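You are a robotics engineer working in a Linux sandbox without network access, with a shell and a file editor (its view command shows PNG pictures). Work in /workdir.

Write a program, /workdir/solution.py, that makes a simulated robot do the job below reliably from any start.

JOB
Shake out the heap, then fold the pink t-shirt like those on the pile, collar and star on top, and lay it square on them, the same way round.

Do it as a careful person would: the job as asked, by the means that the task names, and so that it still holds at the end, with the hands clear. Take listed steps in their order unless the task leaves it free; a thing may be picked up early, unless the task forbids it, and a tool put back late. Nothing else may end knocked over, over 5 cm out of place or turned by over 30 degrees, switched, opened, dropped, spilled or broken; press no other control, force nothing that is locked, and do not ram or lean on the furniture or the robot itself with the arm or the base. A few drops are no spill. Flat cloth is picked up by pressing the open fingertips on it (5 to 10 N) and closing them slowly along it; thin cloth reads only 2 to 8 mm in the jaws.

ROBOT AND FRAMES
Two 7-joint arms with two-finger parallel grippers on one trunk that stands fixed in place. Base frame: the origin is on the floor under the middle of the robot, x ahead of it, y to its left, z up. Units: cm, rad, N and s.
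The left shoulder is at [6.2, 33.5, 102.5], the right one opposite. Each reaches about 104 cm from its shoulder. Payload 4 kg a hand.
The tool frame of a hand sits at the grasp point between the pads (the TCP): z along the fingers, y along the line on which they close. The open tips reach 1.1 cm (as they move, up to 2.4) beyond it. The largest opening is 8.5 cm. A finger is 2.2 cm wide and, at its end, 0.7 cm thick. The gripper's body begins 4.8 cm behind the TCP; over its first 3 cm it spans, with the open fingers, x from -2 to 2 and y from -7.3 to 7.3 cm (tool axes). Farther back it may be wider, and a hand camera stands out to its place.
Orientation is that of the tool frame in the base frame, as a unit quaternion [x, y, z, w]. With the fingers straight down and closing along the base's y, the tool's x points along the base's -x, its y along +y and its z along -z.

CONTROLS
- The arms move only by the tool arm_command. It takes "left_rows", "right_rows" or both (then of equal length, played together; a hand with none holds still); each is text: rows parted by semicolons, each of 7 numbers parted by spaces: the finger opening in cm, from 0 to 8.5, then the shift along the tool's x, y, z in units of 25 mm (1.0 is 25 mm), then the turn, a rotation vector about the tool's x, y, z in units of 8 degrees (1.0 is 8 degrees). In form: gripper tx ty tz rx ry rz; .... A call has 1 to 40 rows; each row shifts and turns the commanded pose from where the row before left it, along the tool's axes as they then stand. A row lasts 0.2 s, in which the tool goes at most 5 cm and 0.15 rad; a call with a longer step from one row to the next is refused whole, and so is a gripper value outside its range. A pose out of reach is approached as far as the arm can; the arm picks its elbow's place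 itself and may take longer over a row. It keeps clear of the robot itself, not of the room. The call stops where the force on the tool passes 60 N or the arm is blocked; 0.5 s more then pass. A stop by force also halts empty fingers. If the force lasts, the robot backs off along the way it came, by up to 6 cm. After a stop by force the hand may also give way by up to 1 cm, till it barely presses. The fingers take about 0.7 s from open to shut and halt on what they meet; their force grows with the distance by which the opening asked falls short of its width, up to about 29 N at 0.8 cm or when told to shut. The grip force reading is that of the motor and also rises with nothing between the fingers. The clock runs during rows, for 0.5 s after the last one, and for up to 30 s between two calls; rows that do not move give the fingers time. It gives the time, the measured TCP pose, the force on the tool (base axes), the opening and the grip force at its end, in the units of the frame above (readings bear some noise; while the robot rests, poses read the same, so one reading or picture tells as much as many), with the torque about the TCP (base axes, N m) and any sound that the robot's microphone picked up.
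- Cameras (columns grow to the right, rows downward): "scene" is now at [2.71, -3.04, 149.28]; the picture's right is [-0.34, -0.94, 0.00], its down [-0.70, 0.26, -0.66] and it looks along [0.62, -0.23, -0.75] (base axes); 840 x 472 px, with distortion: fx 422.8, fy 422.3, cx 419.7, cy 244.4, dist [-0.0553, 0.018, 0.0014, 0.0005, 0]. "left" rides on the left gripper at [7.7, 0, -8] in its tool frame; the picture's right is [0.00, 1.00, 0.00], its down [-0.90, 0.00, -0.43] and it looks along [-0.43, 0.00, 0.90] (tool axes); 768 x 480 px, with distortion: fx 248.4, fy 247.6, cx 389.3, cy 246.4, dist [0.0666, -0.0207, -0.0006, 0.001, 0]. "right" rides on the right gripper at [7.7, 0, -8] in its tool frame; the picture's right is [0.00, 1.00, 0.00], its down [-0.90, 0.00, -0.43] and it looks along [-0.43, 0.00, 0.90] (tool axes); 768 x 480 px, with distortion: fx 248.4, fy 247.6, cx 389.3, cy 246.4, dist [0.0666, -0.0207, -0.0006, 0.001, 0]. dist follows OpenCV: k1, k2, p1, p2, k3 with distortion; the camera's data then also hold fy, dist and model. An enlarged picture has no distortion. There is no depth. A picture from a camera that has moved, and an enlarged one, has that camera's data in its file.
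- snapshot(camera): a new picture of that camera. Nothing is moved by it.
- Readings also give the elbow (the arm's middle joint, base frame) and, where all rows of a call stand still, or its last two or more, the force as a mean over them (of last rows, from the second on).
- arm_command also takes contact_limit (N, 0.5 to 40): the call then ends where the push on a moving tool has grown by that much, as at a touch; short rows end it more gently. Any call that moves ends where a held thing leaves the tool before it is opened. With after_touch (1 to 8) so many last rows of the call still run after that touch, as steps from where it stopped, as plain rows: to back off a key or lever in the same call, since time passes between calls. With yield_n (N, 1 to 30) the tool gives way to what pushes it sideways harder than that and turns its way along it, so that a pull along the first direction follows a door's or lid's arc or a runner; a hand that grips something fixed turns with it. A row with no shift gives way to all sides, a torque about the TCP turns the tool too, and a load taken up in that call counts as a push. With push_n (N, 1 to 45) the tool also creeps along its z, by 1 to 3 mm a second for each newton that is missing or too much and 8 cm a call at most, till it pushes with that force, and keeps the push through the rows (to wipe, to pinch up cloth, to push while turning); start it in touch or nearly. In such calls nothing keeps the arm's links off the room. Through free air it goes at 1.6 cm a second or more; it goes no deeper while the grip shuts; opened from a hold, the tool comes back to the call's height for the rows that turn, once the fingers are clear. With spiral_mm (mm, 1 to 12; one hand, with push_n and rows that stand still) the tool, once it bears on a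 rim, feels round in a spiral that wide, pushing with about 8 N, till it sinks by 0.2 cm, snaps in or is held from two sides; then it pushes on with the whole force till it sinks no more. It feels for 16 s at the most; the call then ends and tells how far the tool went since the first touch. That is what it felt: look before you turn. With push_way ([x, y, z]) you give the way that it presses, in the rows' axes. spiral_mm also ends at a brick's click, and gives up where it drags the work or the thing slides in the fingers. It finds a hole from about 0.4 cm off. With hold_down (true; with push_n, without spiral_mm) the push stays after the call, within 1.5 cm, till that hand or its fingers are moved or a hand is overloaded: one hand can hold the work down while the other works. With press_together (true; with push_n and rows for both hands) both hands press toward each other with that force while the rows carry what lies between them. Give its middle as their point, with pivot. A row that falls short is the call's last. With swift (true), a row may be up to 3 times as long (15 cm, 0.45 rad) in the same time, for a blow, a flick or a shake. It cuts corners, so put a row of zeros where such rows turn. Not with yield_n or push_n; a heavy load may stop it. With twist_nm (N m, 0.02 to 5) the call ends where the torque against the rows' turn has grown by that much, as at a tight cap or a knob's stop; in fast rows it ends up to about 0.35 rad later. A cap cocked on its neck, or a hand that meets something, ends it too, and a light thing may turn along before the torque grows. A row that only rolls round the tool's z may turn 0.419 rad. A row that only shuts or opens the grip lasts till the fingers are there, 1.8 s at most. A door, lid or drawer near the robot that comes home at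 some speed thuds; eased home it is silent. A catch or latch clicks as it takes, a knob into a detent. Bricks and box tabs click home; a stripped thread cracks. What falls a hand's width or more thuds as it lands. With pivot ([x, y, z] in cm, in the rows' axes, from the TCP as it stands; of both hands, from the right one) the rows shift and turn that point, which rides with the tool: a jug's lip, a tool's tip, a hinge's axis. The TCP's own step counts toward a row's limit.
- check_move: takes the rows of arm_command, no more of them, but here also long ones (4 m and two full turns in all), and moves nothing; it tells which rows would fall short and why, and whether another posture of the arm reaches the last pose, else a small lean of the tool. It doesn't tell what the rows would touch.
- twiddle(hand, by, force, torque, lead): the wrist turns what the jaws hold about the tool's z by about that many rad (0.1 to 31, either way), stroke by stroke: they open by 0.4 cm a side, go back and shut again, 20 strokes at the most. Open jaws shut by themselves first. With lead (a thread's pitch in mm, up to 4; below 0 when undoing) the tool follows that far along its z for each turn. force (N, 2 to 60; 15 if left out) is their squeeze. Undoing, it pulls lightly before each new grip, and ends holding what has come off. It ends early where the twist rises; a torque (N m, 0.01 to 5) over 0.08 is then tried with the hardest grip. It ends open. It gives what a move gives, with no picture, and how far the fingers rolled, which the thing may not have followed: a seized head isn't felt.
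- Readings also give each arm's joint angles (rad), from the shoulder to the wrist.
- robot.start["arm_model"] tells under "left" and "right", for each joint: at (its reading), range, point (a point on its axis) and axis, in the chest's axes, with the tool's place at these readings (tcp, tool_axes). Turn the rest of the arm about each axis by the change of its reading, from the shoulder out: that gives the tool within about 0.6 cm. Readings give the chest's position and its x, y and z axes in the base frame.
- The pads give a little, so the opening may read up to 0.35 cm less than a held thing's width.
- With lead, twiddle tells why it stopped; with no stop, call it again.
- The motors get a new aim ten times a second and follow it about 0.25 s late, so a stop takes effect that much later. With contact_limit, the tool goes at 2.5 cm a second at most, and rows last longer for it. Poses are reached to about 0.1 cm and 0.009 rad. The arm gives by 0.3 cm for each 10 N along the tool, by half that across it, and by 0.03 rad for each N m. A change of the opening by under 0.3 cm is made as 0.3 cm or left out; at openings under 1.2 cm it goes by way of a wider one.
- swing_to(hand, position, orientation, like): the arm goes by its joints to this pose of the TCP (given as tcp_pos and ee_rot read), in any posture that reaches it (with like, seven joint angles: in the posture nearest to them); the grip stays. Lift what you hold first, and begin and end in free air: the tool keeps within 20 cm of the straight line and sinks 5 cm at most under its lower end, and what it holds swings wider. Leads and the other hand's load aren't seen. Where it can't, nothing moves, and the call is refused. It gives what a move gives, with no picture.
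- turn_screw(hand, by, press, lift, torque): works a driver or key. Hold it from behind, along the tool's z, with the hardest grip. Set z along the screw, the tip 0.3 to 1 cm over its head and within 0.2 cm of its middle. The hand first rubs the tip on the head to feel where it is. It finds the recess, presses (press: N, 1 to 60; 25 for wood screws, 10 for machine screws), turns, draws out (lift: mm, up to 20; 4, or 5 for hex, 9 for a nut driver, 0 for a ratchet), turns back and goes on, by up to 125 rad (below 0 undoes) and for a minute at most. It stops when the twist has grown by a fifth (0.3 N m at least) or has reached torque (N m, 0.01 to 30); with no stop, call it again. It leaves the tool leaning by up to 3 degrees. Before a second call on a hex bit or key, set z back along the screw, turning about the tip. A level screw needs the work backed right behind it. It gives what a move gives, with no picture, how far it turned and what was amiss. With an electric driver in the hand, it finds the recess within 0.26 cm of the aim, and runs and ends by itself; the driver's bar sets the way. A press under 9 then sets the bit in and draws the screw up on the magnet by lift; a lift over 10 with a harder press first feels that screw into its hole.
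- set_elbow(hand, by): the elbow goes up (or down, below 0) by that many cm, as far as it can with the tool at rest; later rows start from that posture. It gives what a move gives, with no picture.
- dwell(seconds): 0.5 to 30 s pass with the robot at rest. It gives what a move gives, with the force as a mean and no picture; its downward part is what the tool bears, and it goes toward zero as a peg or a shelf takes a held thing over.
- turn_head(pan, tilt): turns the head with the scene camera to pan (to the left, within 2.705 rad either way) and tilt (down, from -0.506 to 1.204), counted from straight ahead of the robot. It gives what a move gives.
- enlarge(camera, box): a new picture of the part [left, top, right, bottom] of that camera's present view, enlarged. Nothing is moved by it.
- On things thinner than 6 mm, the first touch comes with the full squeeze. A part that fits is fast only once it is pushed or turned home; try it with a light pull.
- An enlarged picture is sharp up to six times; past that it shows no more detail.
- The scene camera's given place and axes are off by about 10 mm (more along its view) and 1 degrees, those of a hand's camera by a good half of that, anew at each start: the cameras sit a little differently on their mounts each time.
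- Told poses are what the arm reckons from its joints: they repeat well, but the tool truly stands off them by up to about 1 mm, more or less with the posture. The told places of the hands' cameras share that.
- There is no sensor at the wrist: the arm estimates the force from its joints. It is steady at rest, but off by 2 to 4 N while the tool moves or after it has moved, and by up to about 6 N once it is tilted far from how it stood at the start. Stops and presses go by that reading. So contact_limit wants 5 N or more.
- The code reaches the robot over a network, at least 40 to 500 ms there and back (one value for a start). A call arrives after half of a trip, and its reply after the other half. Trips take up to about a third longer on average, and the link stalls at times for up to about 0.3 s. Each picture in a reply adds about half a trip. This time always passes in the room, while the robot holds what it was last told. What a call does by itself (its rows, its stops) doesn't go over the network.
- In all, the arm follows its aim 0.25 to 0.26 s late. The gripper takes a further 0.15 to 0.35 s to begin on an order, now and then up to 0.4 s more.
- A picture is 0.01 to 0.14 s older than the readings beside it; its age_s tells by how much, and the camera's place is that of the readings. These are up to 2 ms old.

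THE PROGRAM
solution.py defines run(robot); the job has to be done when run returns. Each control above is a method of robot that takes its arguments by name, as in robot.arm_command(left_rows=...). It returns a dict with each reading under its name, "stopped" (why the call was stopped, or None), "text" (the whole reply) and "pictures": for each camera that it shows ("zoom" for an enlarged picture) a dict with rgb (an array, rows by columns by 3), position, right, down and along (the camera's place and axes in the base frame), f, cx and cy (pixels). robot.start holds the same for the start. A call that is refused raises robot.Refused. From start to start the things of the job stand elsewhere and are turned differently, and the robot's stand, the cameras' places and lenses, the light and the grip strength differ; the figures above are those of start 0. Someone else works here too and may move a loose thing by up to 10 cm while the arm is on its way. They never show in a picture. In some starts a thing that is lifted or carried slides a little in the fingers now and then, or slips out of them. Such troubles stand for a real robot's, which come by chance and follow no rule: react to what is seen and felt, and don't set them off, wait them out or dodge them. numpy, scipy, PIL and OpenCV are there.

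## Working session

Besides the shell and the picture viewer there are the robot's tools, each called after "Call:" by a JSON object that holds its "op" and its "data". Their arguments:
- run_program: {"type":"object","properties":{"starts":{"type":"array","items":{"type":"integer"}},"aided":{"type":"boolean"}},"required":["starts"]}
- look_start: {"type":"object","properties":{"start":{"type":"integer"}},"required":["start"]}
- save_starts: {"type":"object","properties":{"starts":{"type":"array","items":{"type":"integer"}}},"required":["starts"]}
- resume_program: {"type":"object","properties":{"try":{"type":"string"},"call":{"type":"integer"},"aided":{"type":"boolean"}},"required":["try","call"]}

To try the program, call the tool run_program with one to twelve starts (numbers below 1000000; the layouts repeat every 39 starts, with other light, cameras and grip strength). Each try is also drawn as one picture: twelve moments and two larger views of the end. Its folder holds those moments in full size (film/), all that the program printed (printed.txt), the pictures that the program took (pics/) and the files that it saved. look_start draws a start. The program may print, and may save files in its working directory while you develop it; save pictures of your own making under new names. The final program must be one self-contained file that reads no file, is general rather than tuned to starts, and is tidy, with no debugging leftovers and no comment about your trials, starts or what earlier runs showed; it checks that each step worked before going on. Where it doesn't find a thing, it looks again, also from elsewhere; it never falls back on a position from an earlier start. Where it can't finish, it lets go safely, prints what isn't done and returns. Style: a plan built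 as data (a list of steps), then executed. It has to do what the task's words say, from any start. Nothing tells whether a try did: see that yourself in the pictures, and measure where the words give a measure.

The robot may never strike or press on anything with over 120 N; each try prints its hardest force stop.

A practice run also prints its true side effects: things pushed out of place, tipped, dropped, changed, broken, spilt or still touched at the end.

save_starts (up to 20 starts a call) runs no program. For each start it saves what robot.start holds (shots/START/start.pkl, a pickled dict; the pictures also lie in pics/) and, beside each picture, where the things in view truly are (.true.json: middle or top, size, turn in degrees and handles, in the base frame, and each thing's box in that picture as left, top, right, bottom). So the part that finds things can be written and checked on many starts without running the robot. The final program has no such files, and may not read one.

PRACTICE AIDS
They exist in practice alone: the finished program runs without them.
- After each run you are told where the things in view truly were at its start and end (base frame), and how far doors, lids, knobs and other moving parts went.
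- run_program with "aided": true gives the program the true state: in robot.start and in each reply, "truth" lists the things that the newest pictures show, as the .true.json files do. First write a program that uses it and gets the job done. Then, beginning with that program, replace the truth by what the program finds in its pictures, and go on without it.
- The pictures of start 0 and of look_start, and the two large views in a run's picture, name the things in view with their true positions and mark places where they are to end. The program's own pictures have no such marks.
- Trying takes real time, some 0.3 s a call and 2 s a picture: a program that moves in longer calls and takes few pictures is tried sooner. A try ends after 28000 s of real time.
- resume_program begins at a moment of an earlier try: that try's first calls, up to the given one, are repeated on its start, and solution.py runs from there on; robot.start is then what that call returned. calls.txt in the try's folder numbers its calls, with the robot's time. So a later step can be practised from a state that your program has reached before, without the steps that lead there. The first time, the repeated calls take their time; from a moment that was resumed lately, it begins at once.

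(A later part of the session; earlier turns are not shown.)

```bash
cd /workdir; cat src/c_job.py
```

```text
# ---------------------------------------------------------------- the job

# The jaws start round xy + slide with that gap and meet at xy, with their lowest corner at z.
Pinch = namedtuple("Pinch", "xy rot gap slide z")
HOVER = TABLE + 10
HANG_X = 64.0
HEM_X = BACK - 1.3
EDGE_BITE = 2.3
TIME_ALLOWED = 900.0
TIME_ALLOWED = 235.0  #D
FLAP = ["two", "one"][START % 2]  #D
FINISH = ["W", "W", "Z", "Z", "W", "W"][START % 6]  #D
TILT = [12, 25][START // 6 % 2] if FINISH == "W" else [8, 18][START // 6 % 2]  #D


def centred_pinch(xy, heading, lean, z=TABLE):
    """Both fingers press on the cloth and gather it."""
    lowest_edge = 1.1 * np.cos(np.radians(lean)) * np.clip(lean / 10, -1, 1)
    return Pinch(xy + lowest_edge * way(heading), facing(heading, lean), 4.0, np.zeros(2), z)


def edge_pinch(edge, outward, rot):
    """One finger holds the cloth down while the other comes in from beyond its edge."""
    return Pinch(edge - EDGE_BITE * outward, rot, 3.6, 1.8 * outward, TABLE)


def opened(pinch, height=0.0):
    return tips_at(pinch.xy + pinch.slide, pinch.z + height, pinch.rot, pinch.gap)


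def arc(count):
    """For a turn of half a circle: the share of the way gone, the share of the height, and the angle."""
    return [((1 - np.cos(angle)) / 2, np.sin(angle), angle) for angle in np.linspace(0, np.pi, count + 1)[1:]]


class Job:
    def __init__(self, robot):
        self.arms = Arms(robot)
        self.error = np.zeros(6)
        self.pile = None
        self.shirt = None
        self.frame = None
        self.let_go_at = []
        self.chance = np.random.default_rng(0)

    # ------------------------------------------------------------ places

    @property
    def pile_edge(self):
        return self.pile.frame.origin[1] - self.pile.width / 2 - 1

    @property
    def middle(self):
        """The y at which the spread shirt has room on both sides."""
        return np.clip((EXTRACTOR[1][1] + self.pile_edge) / 2, EXTRACTOR[1][1] + 23, EXTRACTOR[1][1] + 26.5)

    def parked(self, hand):
        return tips_at((50, -5 + 40 * SIDE[hand]), TABLE + 33, facing(-20 * SIDE[hand], 20), 8.5)

    def overhead(self, xy=(58, -4), height=38):
        return tips_at(xy, TABLE + height, facing(-15, 25), 8.5)

    def rising(self):
        """Legs that take low hands straight up."""
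        low = {hand: pose for hand, pose in self.arms.told.items() if pose.pos[2] < HOVER}
        return [Leg({hand: raised(pose, HOVER + 2 - pose.pos[2]) for hand, pose in low.items()}, FAST)] if low else []

    def travel(self, goals, first=()):
        """Plays the first legs, then takes the hands to the goals."""
        start = dict(self.arms.told)
        for leg in first:
            start.update(leg.poses)
        self.arms.move([*first, *self.arms.route(start, goals)])

    # ------------------------------------------------------------ looking

    def picture(self):
        return remounted(self.arms.look("left"), self.error)

    def view(self, pose, first=()):
        self.travel({"left": pose, "right": self.parked("right")}, first)
        return self.picture()

    def survey(self, first=()):
        """Plays the first legs, then finds the shirt from above; if need be, from other places."""
        for spot in ((58, -4), (56, -24), (54, 22)):
            self.shirt = find_shirt(self.view(self.overhead(spot), first), self.pile)
            self.arms.look("scene")  #D
            if self.shirt:
                log("SURVEY", area(self.shirt.mask), self.shirt.points.min(0), self.shirt.points.max(0))  #D
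                return
            first = ()
        raise Trouble("the shirt is not in view")

    def over_pile(self):
        return tips_at(self.pile.frame.origin - (3, 0), self.pile.top + 26, facing(0, 15), 8.5)

    def look_round(self):
        """Sets the left camera right, and finds the pile and the heap."""
        self.arms.call("turn_head", pan=-0.1, tilt=0.72)
        pictures = [self.arms.look("left")]
        for left, right in (((52, 14, -90, 0), (52, -32, -90, 0)), ((56, 18, 0, 15), (50, -45, 20, 20)), ((56, 34, 15, 15), (50, -45, 20, 20))):
            self.arms.move([Leg({hand: tips_at((x, y), TABLE + 31, facing(heading, lean), 8.5)
                                 for hand, (x, y, heading, lean) in zip(HANDS, (left, right))}, FAST), Leg({}, FAST)])
            pictures.append(self.arms.look("left"))
        self.arms.move([Leg({"left": self.overhead()}, FAST), Leg({}, FAST)])
        pictures.append(self.arms.look("left"))
        self.error = mount_error(pictures)
        first, second = (remounted(picture, self.error) for picture in pictures[2:4])
        top = pile_top(first, second)
        self.pile = find_pile(second, top)

    def peek(self):  #D
        self.arms.call("enlarge", camera="scene", box=[130, 170, 570, 440])  #D

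    def tips(self, hand):
        pose = self.arms.told[hand]
        return pose.pos + pose.rot.apply([0, 0, 2.4])

    def hang(self):
        length, star = hanging(self.arms.look("scene"), [self.tips(hand) for hand in self.arms.holding()])
        log("HANG", length, star)  #D
        return length, star

    # ------------------------------------------------------------ pinching and letting go

    def pinch_choices(self, hand, xy, heading):
        """Pinches at xy that the arm can make, each with its cost; the best lean along the heading."""
        outward = bearing(xy - shoulder(hand)[:2])
        choices = []
        for turn in range(-90, 91, 15):
            for lean in (10, 0, -10, 20, 30, 35, 40, 45, 50, 55, 60):
                pinch = centred_pinch(xy, outward + turn, lean)
                pose = opened(pinch)
                if in_reach(hand, pose):
                    body = balls(hand, pose)
                    cramped = max(1.5 - gap_to_boxes(body, (EXTRACTOR, MIRROR, SUNDRIES)), 0)
                    askew = abs(wrap(2 * (outward + turn - heading))) / 2
                    choices.append((askew / 45 + (max(lean - 15, 0) / 25) ** 2 + abs(turn) / 200 + 4 * cramped, pinch, body))
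                    if lean >= 20:
                        break
        return choices

    def pair_pinches(self, points):
        """Shares two places out between the hands, with the arms clear of each other."""
        near, far = sorted(points, key=lambda point: point[0])
        crosswise = abs(far[1] - near[1]) > 0.5 * (far[0] - near[0])
        left_is_far = far[1] > near[1] if crosswise else far[1] + near[1] > -16
        left, right = (far, near) if left_is_far else (near, far)
        heading = bearing(left - right) - 90
        pairs = [(a[0] + b[0] + max(8 - gap_between(a[2], b[2]), 0) ** 2 / 6, a[1], b[1])
                 for a in self.pinch_choices("left", left, heading) for b in self.pinch_choices("right", right, heading)]
        cost, *pinches = min(pairs, key=lambda pair: pair[0], default=(np.inf, None, None))
        return cost, dict(zip(HANDS, pinches))

    def pinch(self, pinches):
        """Presses the open fingers on the cloth and closes them; the hand that is not needed waits aside."""
        log("PINCH", {h: (np.round(p.xy, 1).tolist(), np.round(p.rot.apply([0, 0, 1]), 2).tolist(), round(bearing(p.rot.apply([1, 0, 0])))) for h, p in pinches.items()})  #D
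        above = {hand: opened(pinches[hand], HOVER - TABLE) if hand in pinches else self.parked(hand) for hand in HANDS}
        legs = self.arms.route(self.arms.told, above)
        legs += [Leg({hand: opened(pinch, height) for hand, pinch in pinches.items()}, FAST) for height in (3.5, 1.3, 0.4, -0.05)]
        for index, (gap, slid) in enumerate(((2.8, 0.05), (2.0, 0.22), (1.3, 0.44), (0.0, 0.65), (0.0, 1.0), (0.0, 1.0))):
            rub = 0.12 * (index in (0, 2))
            legs.append(Leg({hand: tips_at(pinch.xy + (1 - slid) * pinch.slide + rub * pinch.rot.apply([1, 0, 0])[:2], pinch.z - 0.05, pinch.rot, gap)
                             for hand, pinch in pinches.items()}, FAST))
        self.arms.move(legs)
        if max(self.arms.reading[hand + "_finger_gap"] for hand in pinches) > 1.0:
            self.arms.call("dwell", seconds=0.5)
        for hand in pinches: self.arms.look(hand)  #D
        self.check_hold(pinches)

    def check_hold(self, hands):
        if set(hands) - set(self.arms.holding()):
            raise Trouble("a hand has no cloth in it")

    def releasing(self, poses, sweeps=None, gap=3.5):
        """Legs that open the hands where they are, stroke the cloth by the sweeps, and rise."""
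        self.let_go_at = [(pose.pos + pose.rot.apply([0, 0, 2.4]))[:2] for pose in poses.values()]
        spread = {hand: raised(pose, gap / 2 * abs(pose.rot.apply([0, 1, 0])[2]) + 0.15)._replace(gap=gap) for hand, pose in poses.items()}
        legs = [Leg({}, FAST), Leg(spread, FAST), Leg({}, FAST), Leg({}, FAST), Leg({}, FAST)]
        if sweeps:
            spread = {hand: pose._replace(pos=pose.pos + np.r_[sweeps[hand], 0.3]) for hand, pose in spread.items()}
            legs.append(Leg(spread, 1.5))
        return legs + [Leg({hand: raised(pose, height) for hand, pose in spread.items()}, FAST) for height in (2.5, 11)]

    def lay(self, legs, sweeps=None):
        """Plays the legs, lets go at their end and looks at the shirt."""
        ends = {}
        for leg in legs:
            ends.update(leg.poses)
        self.survey(legs + self.releasing(ends, sweeps))

    def let_go(self):
        """Lays down whatever the hands hold, opens them and takes them up."""
        holding = self.arms.holding()
        low = all(self.tips(hand)[2] < TABLE + 8 for hand in holding)
        if len(holding) == 1 and not low:
            return self.shake_and_trail(holding[0])
        if holding and not low:
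            span = distance(*(self.tips(hand) for hand in HANDS))
            return self.lay_backwards(span, 30)
        shut = {hand: pose for hand, pose in self.arms.told.items() if pose.gap < 2 and pose.pos[2] < HOVER}
        self.survey(self.releasing(shut) if shut else self.rising())

    # ------------------------------------------------------------ shaking out and spreading

    def shake_and_trail(self, hand):
        """Shakes the shirt from one hand, and trails it out along the table."""
        other, start = OTHER[hand], self.pile_edge - 9

        def at(y, height, lean=35):
            return Leg({hand: carrying(hand, (62, y), TABLE + height, -25 * SIDE[hand], lean)}, FAST)

        aside = tips_at((46, -5 + 46 * SIDE[other]), TABLE + 33, facing(-20 * SIDE[other], 20), 8.5)
        free = {other: raised(self.arms.told[other], max(HOVER + 2 - self.arms.told[other].pos[2], 0))._replace(gap=4.0)}
        lift = max(TABLE + 14 - self.tips(hand)[2], 0)
        legs = [Leg({hand: raised(self.arms.told[hand], lift / 4)}, FAST), Leg({hand: raised(self.arms.told[hand], lift), **free}, FAST)]
        legs.append(Leg({**at(-8, 50).poses, other: aside}, FAST))
        self.arms.move(legs + [at(-8, height) for height in (38, 50, 38, 50)] + [Leg({}, FAST)] * 2)
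        self.check_hold([hand])
        length = np.clip(self.hang()[0], 24, 48)
        end = max(start - length, -40 if hand == "right" else -28)
        stops = ((start, length + 1, 35), (start - 1, length - 3, 35), ((start + end) / 2, length / 2 - 3, 15), (end + 3, 3, 5), (end, 0.6, 5))
        self.lay([at(*stop)._replace(pace=8.0) for stop in stops])

    def shake_out(self):
        """Lifts the heap by its top and shakes it."""
        heap = find_shirt(self.view(self.overhead()), self.pile, height=4)
        if heap is None:
            self.survey()
            heap = self.shirt
        self.pinch({"right": centred_pinch(heap.near(heap.points.mean(0)), 20, 0, TABLE + 2.8)})
        self.shake_and_trail("right")

    def shake_by_corner(self):
        """Lifts the shirt by the corner farthest from where it was held, and shakes it."""
        held = np.mean(self.let_go_at, axis=0) if self.let_go_at else self.shirt.points.mean(0)
        choices = [(cost - distance(xy, held) / 5 + 2 * (hand == "left"), hand, pinch) for xy, inward in self.shirt.tips()
                   for hand in HANDS for cost, pinch, _ in self.pinch_choices(hand, xy, bearing(inward))]
        if not choices:
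            raise Trouble("the shirt is out of reach")
        _, hand, pinch = min(choices, key=lambda choice: choice[0])
        self.pinch({hand: pinch})
        self.shake_and_trail(hand)

    def abreast(self, span, x, height, lean, pace=FAST):
        """A leg to where the hands hold the shirt side by side."""
        middle = min(self.middle, MIRROR[0][1] - 10 - span / 2)
        for lean in range(lean, 80, 2):
            poses = {hand: tips_at((x, middle + SIDE[hand] * span / 2), TABLE + height, facing(-15 * SIDE[hand], lean)) for hand in HANDS}
            if all(in_reach(hand, pose) for hand, pose in poses.items()):
                break
        return Leg(poses, pace)

    def hold_up(self, pinches, slack, widest, height):
        """Lifts the shirt with both hands, draws it taut and shakes it. Gives its span, its length and whether the star shows."""
        self.pinch(pinches)
        lifts = [Leg({hand: raised(self.arms.told[hand], lift) for hand in HANDS}, FAST) for lift in (3, 12)]
        self.arms.move(lifts + [self.abreast(slack, HANG_X, height, 25, 10.0)] + [Leg({}, FAST)])
        self.check_hold(HANDS)
        self.arms.play([self.abreast(widest, HANG_X, height, 25, 1.0)], contact_limit=5)
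        span = self.tips("left")[1] - self.tips("right")[1] - 1.0
        log("SPAN", span)  #D
        shake = [self.abreast(span - 1, HANG_X, height + step, 25) for step in (-8, 3, -8)]
        self.arms.move(shake + [self.abreast(span, HANG_X, height, 25)] + [Leg({}, FAST)] * 2)
        self.check_hold(HANDS)
        return span, *self.hang()

    def lay_backwards(self, span, length):
        """Lays the hanging shirt down towards the robot."""
        near = FRONT + (4.5 if length > 33 else 8)
        far = min(BACK - 3, near + length + 7)
        stops = ((far, length + 2, 25), (far, length, 25), (far - 3, length - 3.5, 25), ((far + near) / 2, length / 2 - 2, 25), (near + 1.5, 2, 5), (near, 0.4, 5))
        self.lay([self.abreast(span, *stop, BRISK) for stop in stops])

    def lay_forwards(self, span):
        """Lowers the shirt in front of the table and draws it over the edge, so that it comes to lie smooth."""
        stops = ((FRONT - 7, 45, 10), (FRONT - 7, 16, 0), (FRONT + 5, 9, 0), (HEM_X - 10, 3, 10), (HEM_X - 2.5, 1, 20), (HEM_X - 2, 0.3, 20))
        self.lay([self.abreast(span, *stop, BRISK + 1) for stop in stops])

    def lay_sideways(self, span, length, by_hem):
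        """Lays the shirt down a quarter turned, with the hem to the left, so that the hands can change sides."""
        left_end = min(self.pile_edge - 7, 8.0)
        start, end = (-20.0, left_end) if by_hem else (left_end, -20.0)

        def at(y, height, turned=1.0):
            line = way(90 + 90 * turned) * span / 2
            centre = np.array([HANG_X + turned * (FRONT + 5 + span / 2 - HANG_X), y])
            lean = np.interp(height, (10, 40), (0, 25))
            return Leg({"left": carrying("left", centre + line, TABLE + height, -15 + 45 * turned, lean, np.interp(y, (-26, 8), (-35, -15)) * turned),
                        "right": carrying("right", centre - line, TABLE + height, 15 + 25 * turned, 25)}, 8.0)

        way_on = np.sign(end - start)
        legs = [at((self.middle + start) / 2, length + 4, 0.5), at(start, length + 2)]
        if by_hem:
            legs += [at(start - 6, length - 6), at(start - 6, 22), at((start + end) / 2, 9)]
        else:
            legs += [at(start, length), at(start + 3 * way_on, length - 3.5), at(end, length - abs(end - start) - 2)]
        self.lay(legs + [at(end, 2.5), at(end, 0.5)])

    def lies_flat(self):
        """Whether the shirt lies open and face down, with the hem at the back; notes its frame."""
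        misfit, frame = self.shirt.match(HEM)
        hem = frame.place((LENGTH, 0))
        downs, acrosses = frame.measure(self.shirt.points).T
        sleeves = min(acrosses.max(), -acrosses.min())
        covered = self.shirt.depth(frame.place(patch((8, 14, 20, 26), (-12, 0, 12)))).min()
        log("FLAT?", misfit, hem, frame.angle, "top", downs.min(), "sleeves", acrosses.min(), acrosses.max(), "covered", covered, "star", self.shirt.star)  #D
        self.frame = frame
        return (misfit < 1 and not self.shirt.star and abs(frame.angle) < 10 and abs(hem[0] - HEM_X) < 3 and -1.8 < hem[1] - self.middle < 3.5
                and sleeves > 17.5 and covered > 0.8 and -2 < downs.min() < 3.5)

    def spread_once(self):
        """Takes the shirt by the best two corners that show, and lays it down more open than it was."""
        misfit, frame = self.shirt.match(HEM)
        if misfit < 1:
            cost, pinches = self.pair_pinches([self.shirt.near(frame.place((LENGTH - 1.8, side * (HALF_WIDTH - 2.0))), 1.0) for side in (1, -1)])
            log("HEM", misfit, cost)  #D
            if cost < 10:
                span, length, star = self.hold_up(pinches, 21, 30, 46)
                return self.lay_sideways(span, LENGTH - 2, True) if star else self.lay_forwards(span)
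        misfit, frame = min((self.shirt.match(pattern) for pattern in TOPS), key=lambda match: match[0])
        if misfit < 1:
            cost, pinches = self.pair_pinches([self.shirt.near(frame.place((7.8, side * 15.7))) for side in (1, -1)])
            log("TOP", misfit, cost)  #D
            if cost < 10:
                span, length, star = self.hold_up(pinches, 24, 35, 42)
                length = min(length - 1, LENGTH - 7)
                return self.lay_backwards(span, length) if star or length < 30 else self.lay_sideways(span, length, False)
        choices = []
        for points in itertools.combinations([xy for xy, _ in self.shirt.tips()], 2):
            if distance(*points) > 27:
                cost, pinches = self.pair_pinches(points)
                repeated = len(self.let_go_at) == 2 and all(distance(self.let_go_at, point).min() < 6 for point in points)
                if cost < 10 and not repeated:
                    choices.append((distance(*points) - cost + self.chance.uniform(0, 2), distance(*points), pinches))
        if not choices:
            log("SINGLE")  #D
            return self.shake_by_corner()
        _, apart, pinches = max(choices, key=lambda choice: choice[0])
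        log("PAIR", apart)  #D
        span, length, _ = self.hold_up(pinches, apart - 4, min(apart + 12, 54), 38)
        self.lay_backwards(span, np.clip(length - 1, 15, 38))

    def spread(self):
        while not self.lies_flat():
            if self.arms.reading["time_s"] > TIME_ALLOWED:
                raise Trouble("the shirt will not lie flat")
            if self.arms.reading["time_s"] > TIME_ALLOWED - 100: raise SystemError("late")  #D
            self.spread_once()

    # ------------------------------------------------------------ folding

    def side_edge(self, down, side):
        """The place on the shirt's left (1) or right (-1) edge at that distance from the collar."""
        inner, outward = self.frame.place((down, 0)), side * self.frame.across
        return inner + self.shirt.edge(inner, outward) * outward

    def ends(self):
        """Where the collar and the hem lie along the shirt's frame."""
        hem = np.median([25 + self.shirt.edge(self.frame.place((25, across)), self.frame.along) for across in (-5, 0, 5)])
        return hem - LENGTH + 0.5, hem

    def leaning_to_reach(self, hand, edge, outward, tilt):
        """An edge pinch with the fingers tilted inwards, and leaning away no more than reach demands."""
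        side = np.sign(outward @ self.frame.across)
        for lean in range(0, 65, 2):
            pinch = edge_pinch(edge, outward, facing(self.frame.angle, lean, -side * tilt))
            if in_reach(hand, opened(pinch)):
                break
        return pinch

    def turn_in(self, pinches, side, end_slants):
        """Carries the pinched edge over the fold line and lets go."""
        self.pinch(pinches)
        inward = -side * self.frame.across
        radii = {hand: side * self.frame.measure(pinch.xy)[1] - self.pile.width / 2 for hand, pinch in pinches.items()}
        log("TURN", radii)  #D
        legs = []
        for share, height, _ in arc(7):
            poses = {}
            for hand, pinch in pinches.items():
                fingers = pinch.rot.apply([0, 0, 1]) + share * np.r_[end_slants[hand], 0]
                poses[hand] = reaching(hand, pinch.xy + 2 * share * radii[hand] * inward, TABLE + 0.6 * share + (0.55 * radii[hand] + 0.5) * height,
                                       fingers, pinch.rot.apply([1, 0, 0]))
            legs.append(Leg(poses, 4.5))
        self.arms.move(legs[:4]); self.peek(); self.arms.move(legs[4:]); self.peek(); [self.arms.look(h) for h in pinches]; legs = legs[-1:]  #D
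        self.lay(legs, {hand: 2.0 * inward for hand in pinches})
        self.peek()  #D

    def fold_side(self, side):
        """Folds one side of the shirt over its back, sleeve and all."""
        hand = "left" if side > 0 else "right"
        outward = side * self.frame.across
        downs, acrosses = self.frame.measure(self.shirt.points).T
        wing = self.shirt.points[(side * acrosses > (side * acrosses)[downs < 24].max() - 5) & (downs < 24)].mean(0)

        def hem_pinch():
            return self.leaning_to_reach(hand, self.side_edge(self.ends()[1] - 2.4, side), outward, 3)

        if FLAP == "two":
            self.turn_in({hand: hem_pinch(), OTHER[hand]: centred_pinch(wing, self.frame.angle + 88 * side, 40)}, side,
                         {hand: -0.15 * outward, OTHER[hand]: 0 * outward})
        else:
            edge = self.side_edge(self.frame.measure(wing)[0], side) - 0.7 * outward
            edge[1] = min(edge[1], self.pile_edge - 2)
            self.turn_in({hand: self.leaning_to_reach(hand, edge, outward, 3)}, side, {hand: -0.15 * outward})
            self.turn_in({hand: hem_pinch()}, side, {hand: -0.15 * outward})
        edges = [side * self.frame.measure(self.side_edge(down, side))[1] for down in range(6, 43, 4)]
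        log("EDGES", side, np.array(edges), self.ends())  #D

    def flipping(self, frame, point, half, height, pitch, tilt, lean, pace=4.5):
        """A leg to where the hands hold both side edges, with the cloth's end pointing up by the pitch from along the frame."""
        ahead = np.r_[np.cos(pitch) * frame.along, np.sin(pitch)]
        return Leg({hand: reaching(hand, point + SIDE[hand] * half * frame.across, height, slanted(frame.angle, lean, -SIDE[hand] * tilt), ahead)
                    for hand in HANDS}, pace)

    def fold_hem(self):
        """Lays the hem half of the strip on the collar half."""
        frame = self.frame
        collar, hem = self.ends()
        pinches = {hand: self.leaning_to_reach(hand, self.side_edge(hem - 2.4, SIDE[hand]), SIDE[hand] * frame.across, 6) for hand in HANDS}
        self.pinch(pinches)
        (down, left), (_, right) = (frame.measure(pinches[hand].xy) for hand in HANDS)
        centre = np.mean([frame.measure(self.side_edge(8, side))[1] for side in (1, -1)])
        run = down - (collar + 1.0 + 2.4)
        legs = []
        for share, height, angle in arc(12):
            point = frame.place((down - share * run, (1 - share) * (left + right) / 2 + share * centre))
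            pitch = np.interp(share, (0, 0.15, 0.5, 0.85, 1), np.radians((0, 40, 105, 165, 180)))
            legs.append(self.flipping(frame, point, (left - right) / 2, TABLE + 1.1 * share + 0.33 * run * height ** 1.2, pitch,
                                      6 + 19 * share + 22 * height, 35 * (1 - share)))
        self.arms.move(legs[:6]); self.peek(); self.arms.move(legs[6:]); self.peek(); [self.arms.look(h) for h in HANDS]; legs = legs[-1:]  #D
        self.lay(legs, {hand: 2.5 * SIDE[hand] * frame.across for hand in HANDS})
        self.peek()  #D
        self.collar = collar
        log("BUNDLE", *self.shirt.box()[0], *self.shirt.box()[1:])  #D

    def stack(self):
        """Lifts the shirt by its collar end, which turns the star up, and lays it on the pile."""
        frame, shirt = self.frame, self.shirt
        collar = self.collar if FINISH == "W" else self.ends()[0]
        self.pile = pile = find_pile(self.view(self.over_pile()), self.pile.top)
        down = max(collar + 4.0, frame.measure((FRONT + 2.0, self.middle))[0])
        pinches = {hand: edge_pinch(self.side_edge(down + 0.5, SIDE[hand]) - 0.5 * frame.along, SIDE[hand] * frame.across,
                                    aimed(slanted(frame.angle, 0, -SIDE[hand] * TILT), np.r_[way(frame.angle - 165 * SIDE[hand]), 0])) for hand in HANDS}
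        length = shirt.edge(frame.place((down, 0)), frame.along)
        log("STACK", down - collar, length)  #D
        self.travel({hand: opened(pinch, 22)._replace(rot=facing(-90 * SIDE[hand], 30)) for hand, pinch in pinches.items()})
        self.pinch(pinches)
        self.peek()  #D
        start = (pinches["left"].xy + pinches["right"].xy) / 2
        half = distance(pinches["left"].xy, pinches["right"].xy) / 2
        legs = []
        for angle in np.radians(np.linspace(0, 90, 7)[1:]):
            point = start + min(length, 16) * (1 - np.cos(angle)) * frame.along
            legs.append(self.flipping(frame, point, half, TABLE + length * np.sin(angle), np.pi - angle, TILT + (45 - TILT) * np.sin(angle), 20 * angle / np.pi))
        far = pile.length / 2 + 1.0 - (down - collar)

        def above(along, height, pitch, tilt=45, lean=15, pace=4.5):
            return self.flipping(pile.frame, pile.frame.place((along, 0)), half, pile.top + height, np.radians(pitch), tilt, lean, pace)

        legs.append(self.flipping(frame, point, half, pile.top + length + 2, np.pi / 2, 45, 15))
        if FINISH == "W":
            first = far - length - 4
            legs.append(above(first, length + 2, 90, pace=BRISK))
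            lay = [above(first, length - 1, 90)]
            lay += [above(first + 4 * share + length * np.sin(angle), 1.2 + (length - 2.2) * np.cos(angle) ** 1.5, 90 * (1 - share), 45 - 12 * share, 20 + 15 * share)
                    for share in np.linspace(0, 1, 8)[1:] for angle in [share * np.pi / 2 * 0.999]]
        else:
            first = pile.length / 2 + 0.5
            legs.append(above(first, length + 2, 90, pace=BRISK))
            upper = length - pile.length - 1
            lay = [above(first, length - 0.3, 90), above(first - 3, length - 2.5, 95), above(first - pile.length / 2, length - pile.length / 2 - 1.5, 100),
                   above(first - pile.length, upper - 0.5, 95)]
            lay += [above(first - pile.length + (far - first + pile.length) * np.sin(angle), 1.6 + (upper - 2.6) * np.cos(angle) ** 1.5, 90 * (1 - share), 45 - 12 * share, 20 + 15 * share)
                    for share in np.linspace(0, 1, 8)[1:] for angle in [share * np.pi / 2 * 0.999]]
        self.arms.move(legs[:-1]); self.peek(); legs = legs[-1:]  #D
        self.arms.move(legs + [Leg({}, FAST)] * 2)
        self.check_hold(HANDS)
        self.peek()  #D
        self.arms.move(lay[:4]); self.peek(); self.arms.move(lay[4:]); self.peek(); [self.arms.look(h) for h in HANDS]; lay = lay[-1:]  #D
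        picture = self.view(self.over_pile(), lay + self.releasing(lay[-1].poses, {hand: 3.5 * SIDE[hand] * pile.frame.across for hand in HANDS}))
        self.peek()  #D
        try: find_pile(picture, pile.top + 1.5)  #D
        except Trouble: log("NO STAR ON PILE")  #D

    def clear_hands(self):
        self.travel({hand: self.parked(hand) for hand in HANDS}, self.rising())


# What a step is called, what it does, and the step to go back to when it fails.
Step = namedtuple("Step", "name action redo")
SPREAD = "spread the shirt face down"
PLAN = [
    Step("find the pile", Job.look_round, "find the pile"),
    Step("shake out the heap", Job.shake_out, "shake it by a corner"),
    Step("shake it by a corner", Job.shake_by_corner, "shake it by a corner"),
    Step(SPREAD, Job.spread, SPREAD),
    Step("fold the right side in", lambda job: job.fold_side(-1), SPREAD),
    Step("fold the left side in", lambda job: job.fold_side(1), SPREAD),
    Step("fold the hem to the collar", Job.fold_hem, SPREAD),
    Step("lay it on the pile", Job.stack, SPREAD),
    Step("take the hands away", Job.clear_hands, "take the hands away"),
]


def run(robot):
    job = Job(robot)
    names = [step.name for step in PLAN]
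    index, upset, troubles = 0, False, 0
    log("VARIANT", FLAP, FINISH, TILT)  #D
    while index < len(PLAN):
        try:
            if upset and job.pile:
                job.let_go()
            upset = False
            if job.arms.reading["time_s"] > TIME_ALLOWED and index <= names.index(SPREAD) or troubles > 12:
                break
            log("STEP", names[index], job.arms.reading["time_s"])  #D
            if not (FINISH == "Z" and PLAN[index].action is Job.fold_hem):  #D
                PLAN[index].action(job)
            index += 1
        except SystemError: break  #D
        except (Trouble, robot.Refused) as trouble:
            log("TROUBLE", names[index], trouble)  #D
            index, upset, troubles = names.index(PLAN[index].redo), True, troubles + 1
            if troubles > 15:
                break
    if index < len(PLAN):
        print("Not done:", "; ".join(names[index:]))
```

```bash
cd /workdir; cat dev/data2.py; cat dev/montage.py; ls runs/006_start18 runs/006_start18/pics | head -150
```

```text
import re,glob,os,json,sys,numpy as np,cv2
sys.path.insert(0,'/workdir/dev'); sys.path.insert(0,'/workdir')
from geo import load,topview,project
from montage import montage
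from cal import fixed
def entries(run):
    pics=sorted(f for f in glob.glob(run+'/pics/*.png') if not os.path.basename(f).startswith('000'))
    out=[];i=0;T=None;before=[];err=np.zeros(6);step=''
    for ln in open(run+'/log.txt'):
        ln=ln.rstrip()
        m=re.match(r'  T (\d+) (\w+) (\[\[.*?\]\]) (\[.*?\]) (\S+) (\S+)',ln)
        if m: T=dict(C=np.array(json.loads(m[3])),N=np.array(json.loads(m[4])),open=float(m[5]),top=float(m[6])); continue
        m=re.match(r'  P (\d+) (\w+) (\w+)',ln)
        if m:
            out.append(dict(call=int(m[1]),kind=m[2],cam=m[3],file=pics[i],after=[],before=before,err=err,step=step,**(T or {}))); i+=1; T=None; before=out[-1]['after']
        else:
            if ln.startswith('mount'): err=np.array(json.loads(ln[6:ln.index(']')+1]))
            if ln.startswith('STEP'): step=ln[5:]
            if out: out[-1]['after'].append(ln)
    return out
def surveys(run):
    E=entries(run); out=[]
    for i,e in enumerate(E):
        if any(a.startswith('SURVEY') for a in e['after']):
            s=E[i-1] if e['cam']=='scene' else e; s['log']=e['after']; out.append(s)
    return out
def pic(e): 
    p=load(e['file']); return fixed(p,e['err']) if e['cam']=='left' and e['kind']=='snapshot' else p
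def marked(e,z=77.5,s=5,box=(42,98,-42,22)):
    im=topview(pic(e),z,*box,s=s,grid=False); c=lambda q:(int((box[3]-q[1])*s),int((box[1]-q[0])*s))
    if 'C' in e:
        for k,q in enumerate(list(e['C'])+[e['N']]): cv2.circle(im,c(q),3,[(255,0,0),(255,0,0),(0,255,0),(0,255,0),(0,255,255)][k],-1 if q[2]>77.45 else 1)
    for a in e.get('log',[]):
        if a.startswith('PINCH'):
            for v in eval(a[6:]).values(): cv2.drawMarker(im,c(v[0]),(0,0,0),1,9,2)
    return im
def label(e): return f"{e['call']} "+' '.join(a.split()[0] for a in e.get('log',[]) if a.split()[0] in('HEM','TOP','PAIR','SINGLE','TROUBLE'))
def story(runs,out,cols=8,w=230,pick=lambda e:True):
    ims=[];lab=[]
    for run in runs:
        S=[e for e in surveys(run) if pick(e)]
        for e in S: ims.append(marked(e)); lab.append(run.split('start')[-1]+':'+label(e))
        while len(ims)%cols: ims.append(np.zeros_like(ims[0])); lab.append('')
    montage(ims,cols,w,out,lab)
import sys, cv2, numpy as np
def montage(ims, cols, w, out, labels=None):
    t=[]
    for i,im in enumerate(ims):
        if isinstance(im,str): im=cv2.imread(im)
        h=int(im.shape[0]*w/im.shape[1]); im=cv2.resize(im,(w,h),interpolation=cv2.INTER_AREA)
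        if labels: cv2.putText(im,str(labels[i]),(4,16),0,0.55,(0,0,0),3); cv2.putText(im,str(labels[i]),(4,16),0,0.55,(0,255,255),1)
        t.append(im)
    H=max(i.shape[0] for i in t)
    t=[np.pad(i,((0,H-i.shape[0]),(0,0),(0,0))) for i in t]
    while len(t)%cols: t.append(np.zeros_like(t[0]))
    cv2.imwrite(out,np.vstack([np.hstack(t[i:i+cols]) for i in range(0,len(t),cols)]))
if __name__=='__main__':
    out,cols,w=sys.argv[1],int(sys.argv[2]),int(sys.argv[3])
    fs=sys.argv[4:]
    montage(fs,cols,w,out,[f[-26:-4] for f in fs])
runs/006_start18:
calls.txt
film
film.png
log.txt
pics
printed.txt
solution.py

runs/006_start18/pics:
000_left.json
000_left.png
000_right.json
000_right.png
000_scene.json
000_scene.png
002_left.json
002_left.png
004_left.json
004_left.png
007_left.json
007_left.png
009_left.json
009_left.png
011_left.json
011_left.png
014_left.json
014_left.png
016_right.json
016_right.png
019_scene.json
019_scene.png
022_left.json
022_left.png
023_scene.json
023_scene.png
026_right.json
026_right.png
029_scene.json
029_scene.png
032_left.json
032_left.png
033_scene.json
033_scene.png
035_left.json
035_left.png
037_right.json
037_right.png
042_scene.json
042_scene.png
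045_left.json
045_left.png
046_scene.json
046_scene.png
049_left.json
049_left.png
050_right.json
050_right.png
055_scene.json
055_scene.png
058_left.json
058_left.png
059_scene.json
059_scene.png
061_left.json
061_left.png
063_right.json
063_right.png
068_scene.json
068_scene.png
071_left.json
071_left.png
072_scene.json
072_scene.png
074_left.json
074_left.png
075_right.json
075_right.png
080_scene.json
080_scene.png
083_left.json
083_left.png
084_scene.json
084_scene.png
086_right.json
086_right.png
087_left.json
087_left.png
090_zoom.json
090_zoom.png
092_zoom.json
092_zoom.png
093_right.json
093_right.png
094_left.json
094_left.png
097_left.json
097_left.png
098_scene.json
098_scene.png
099_zoom.json
099_zoom.png
101_left.json
101_left.png
102_right.json
102_right.png
104_zoom.json
104_zoom.png
107_zoom.json
107_zoom.png
108_left.json
108_left.png
109_right.json
109_right.png
111_left.json
111_left.png
112_scene.json
112_scene.png
113_zoom.json
113_zoom.png
115_left.json
115_left.png
116_right.json
116_right.png
119_left.json
119_left.png
120_scene.json
120_scene.png
```

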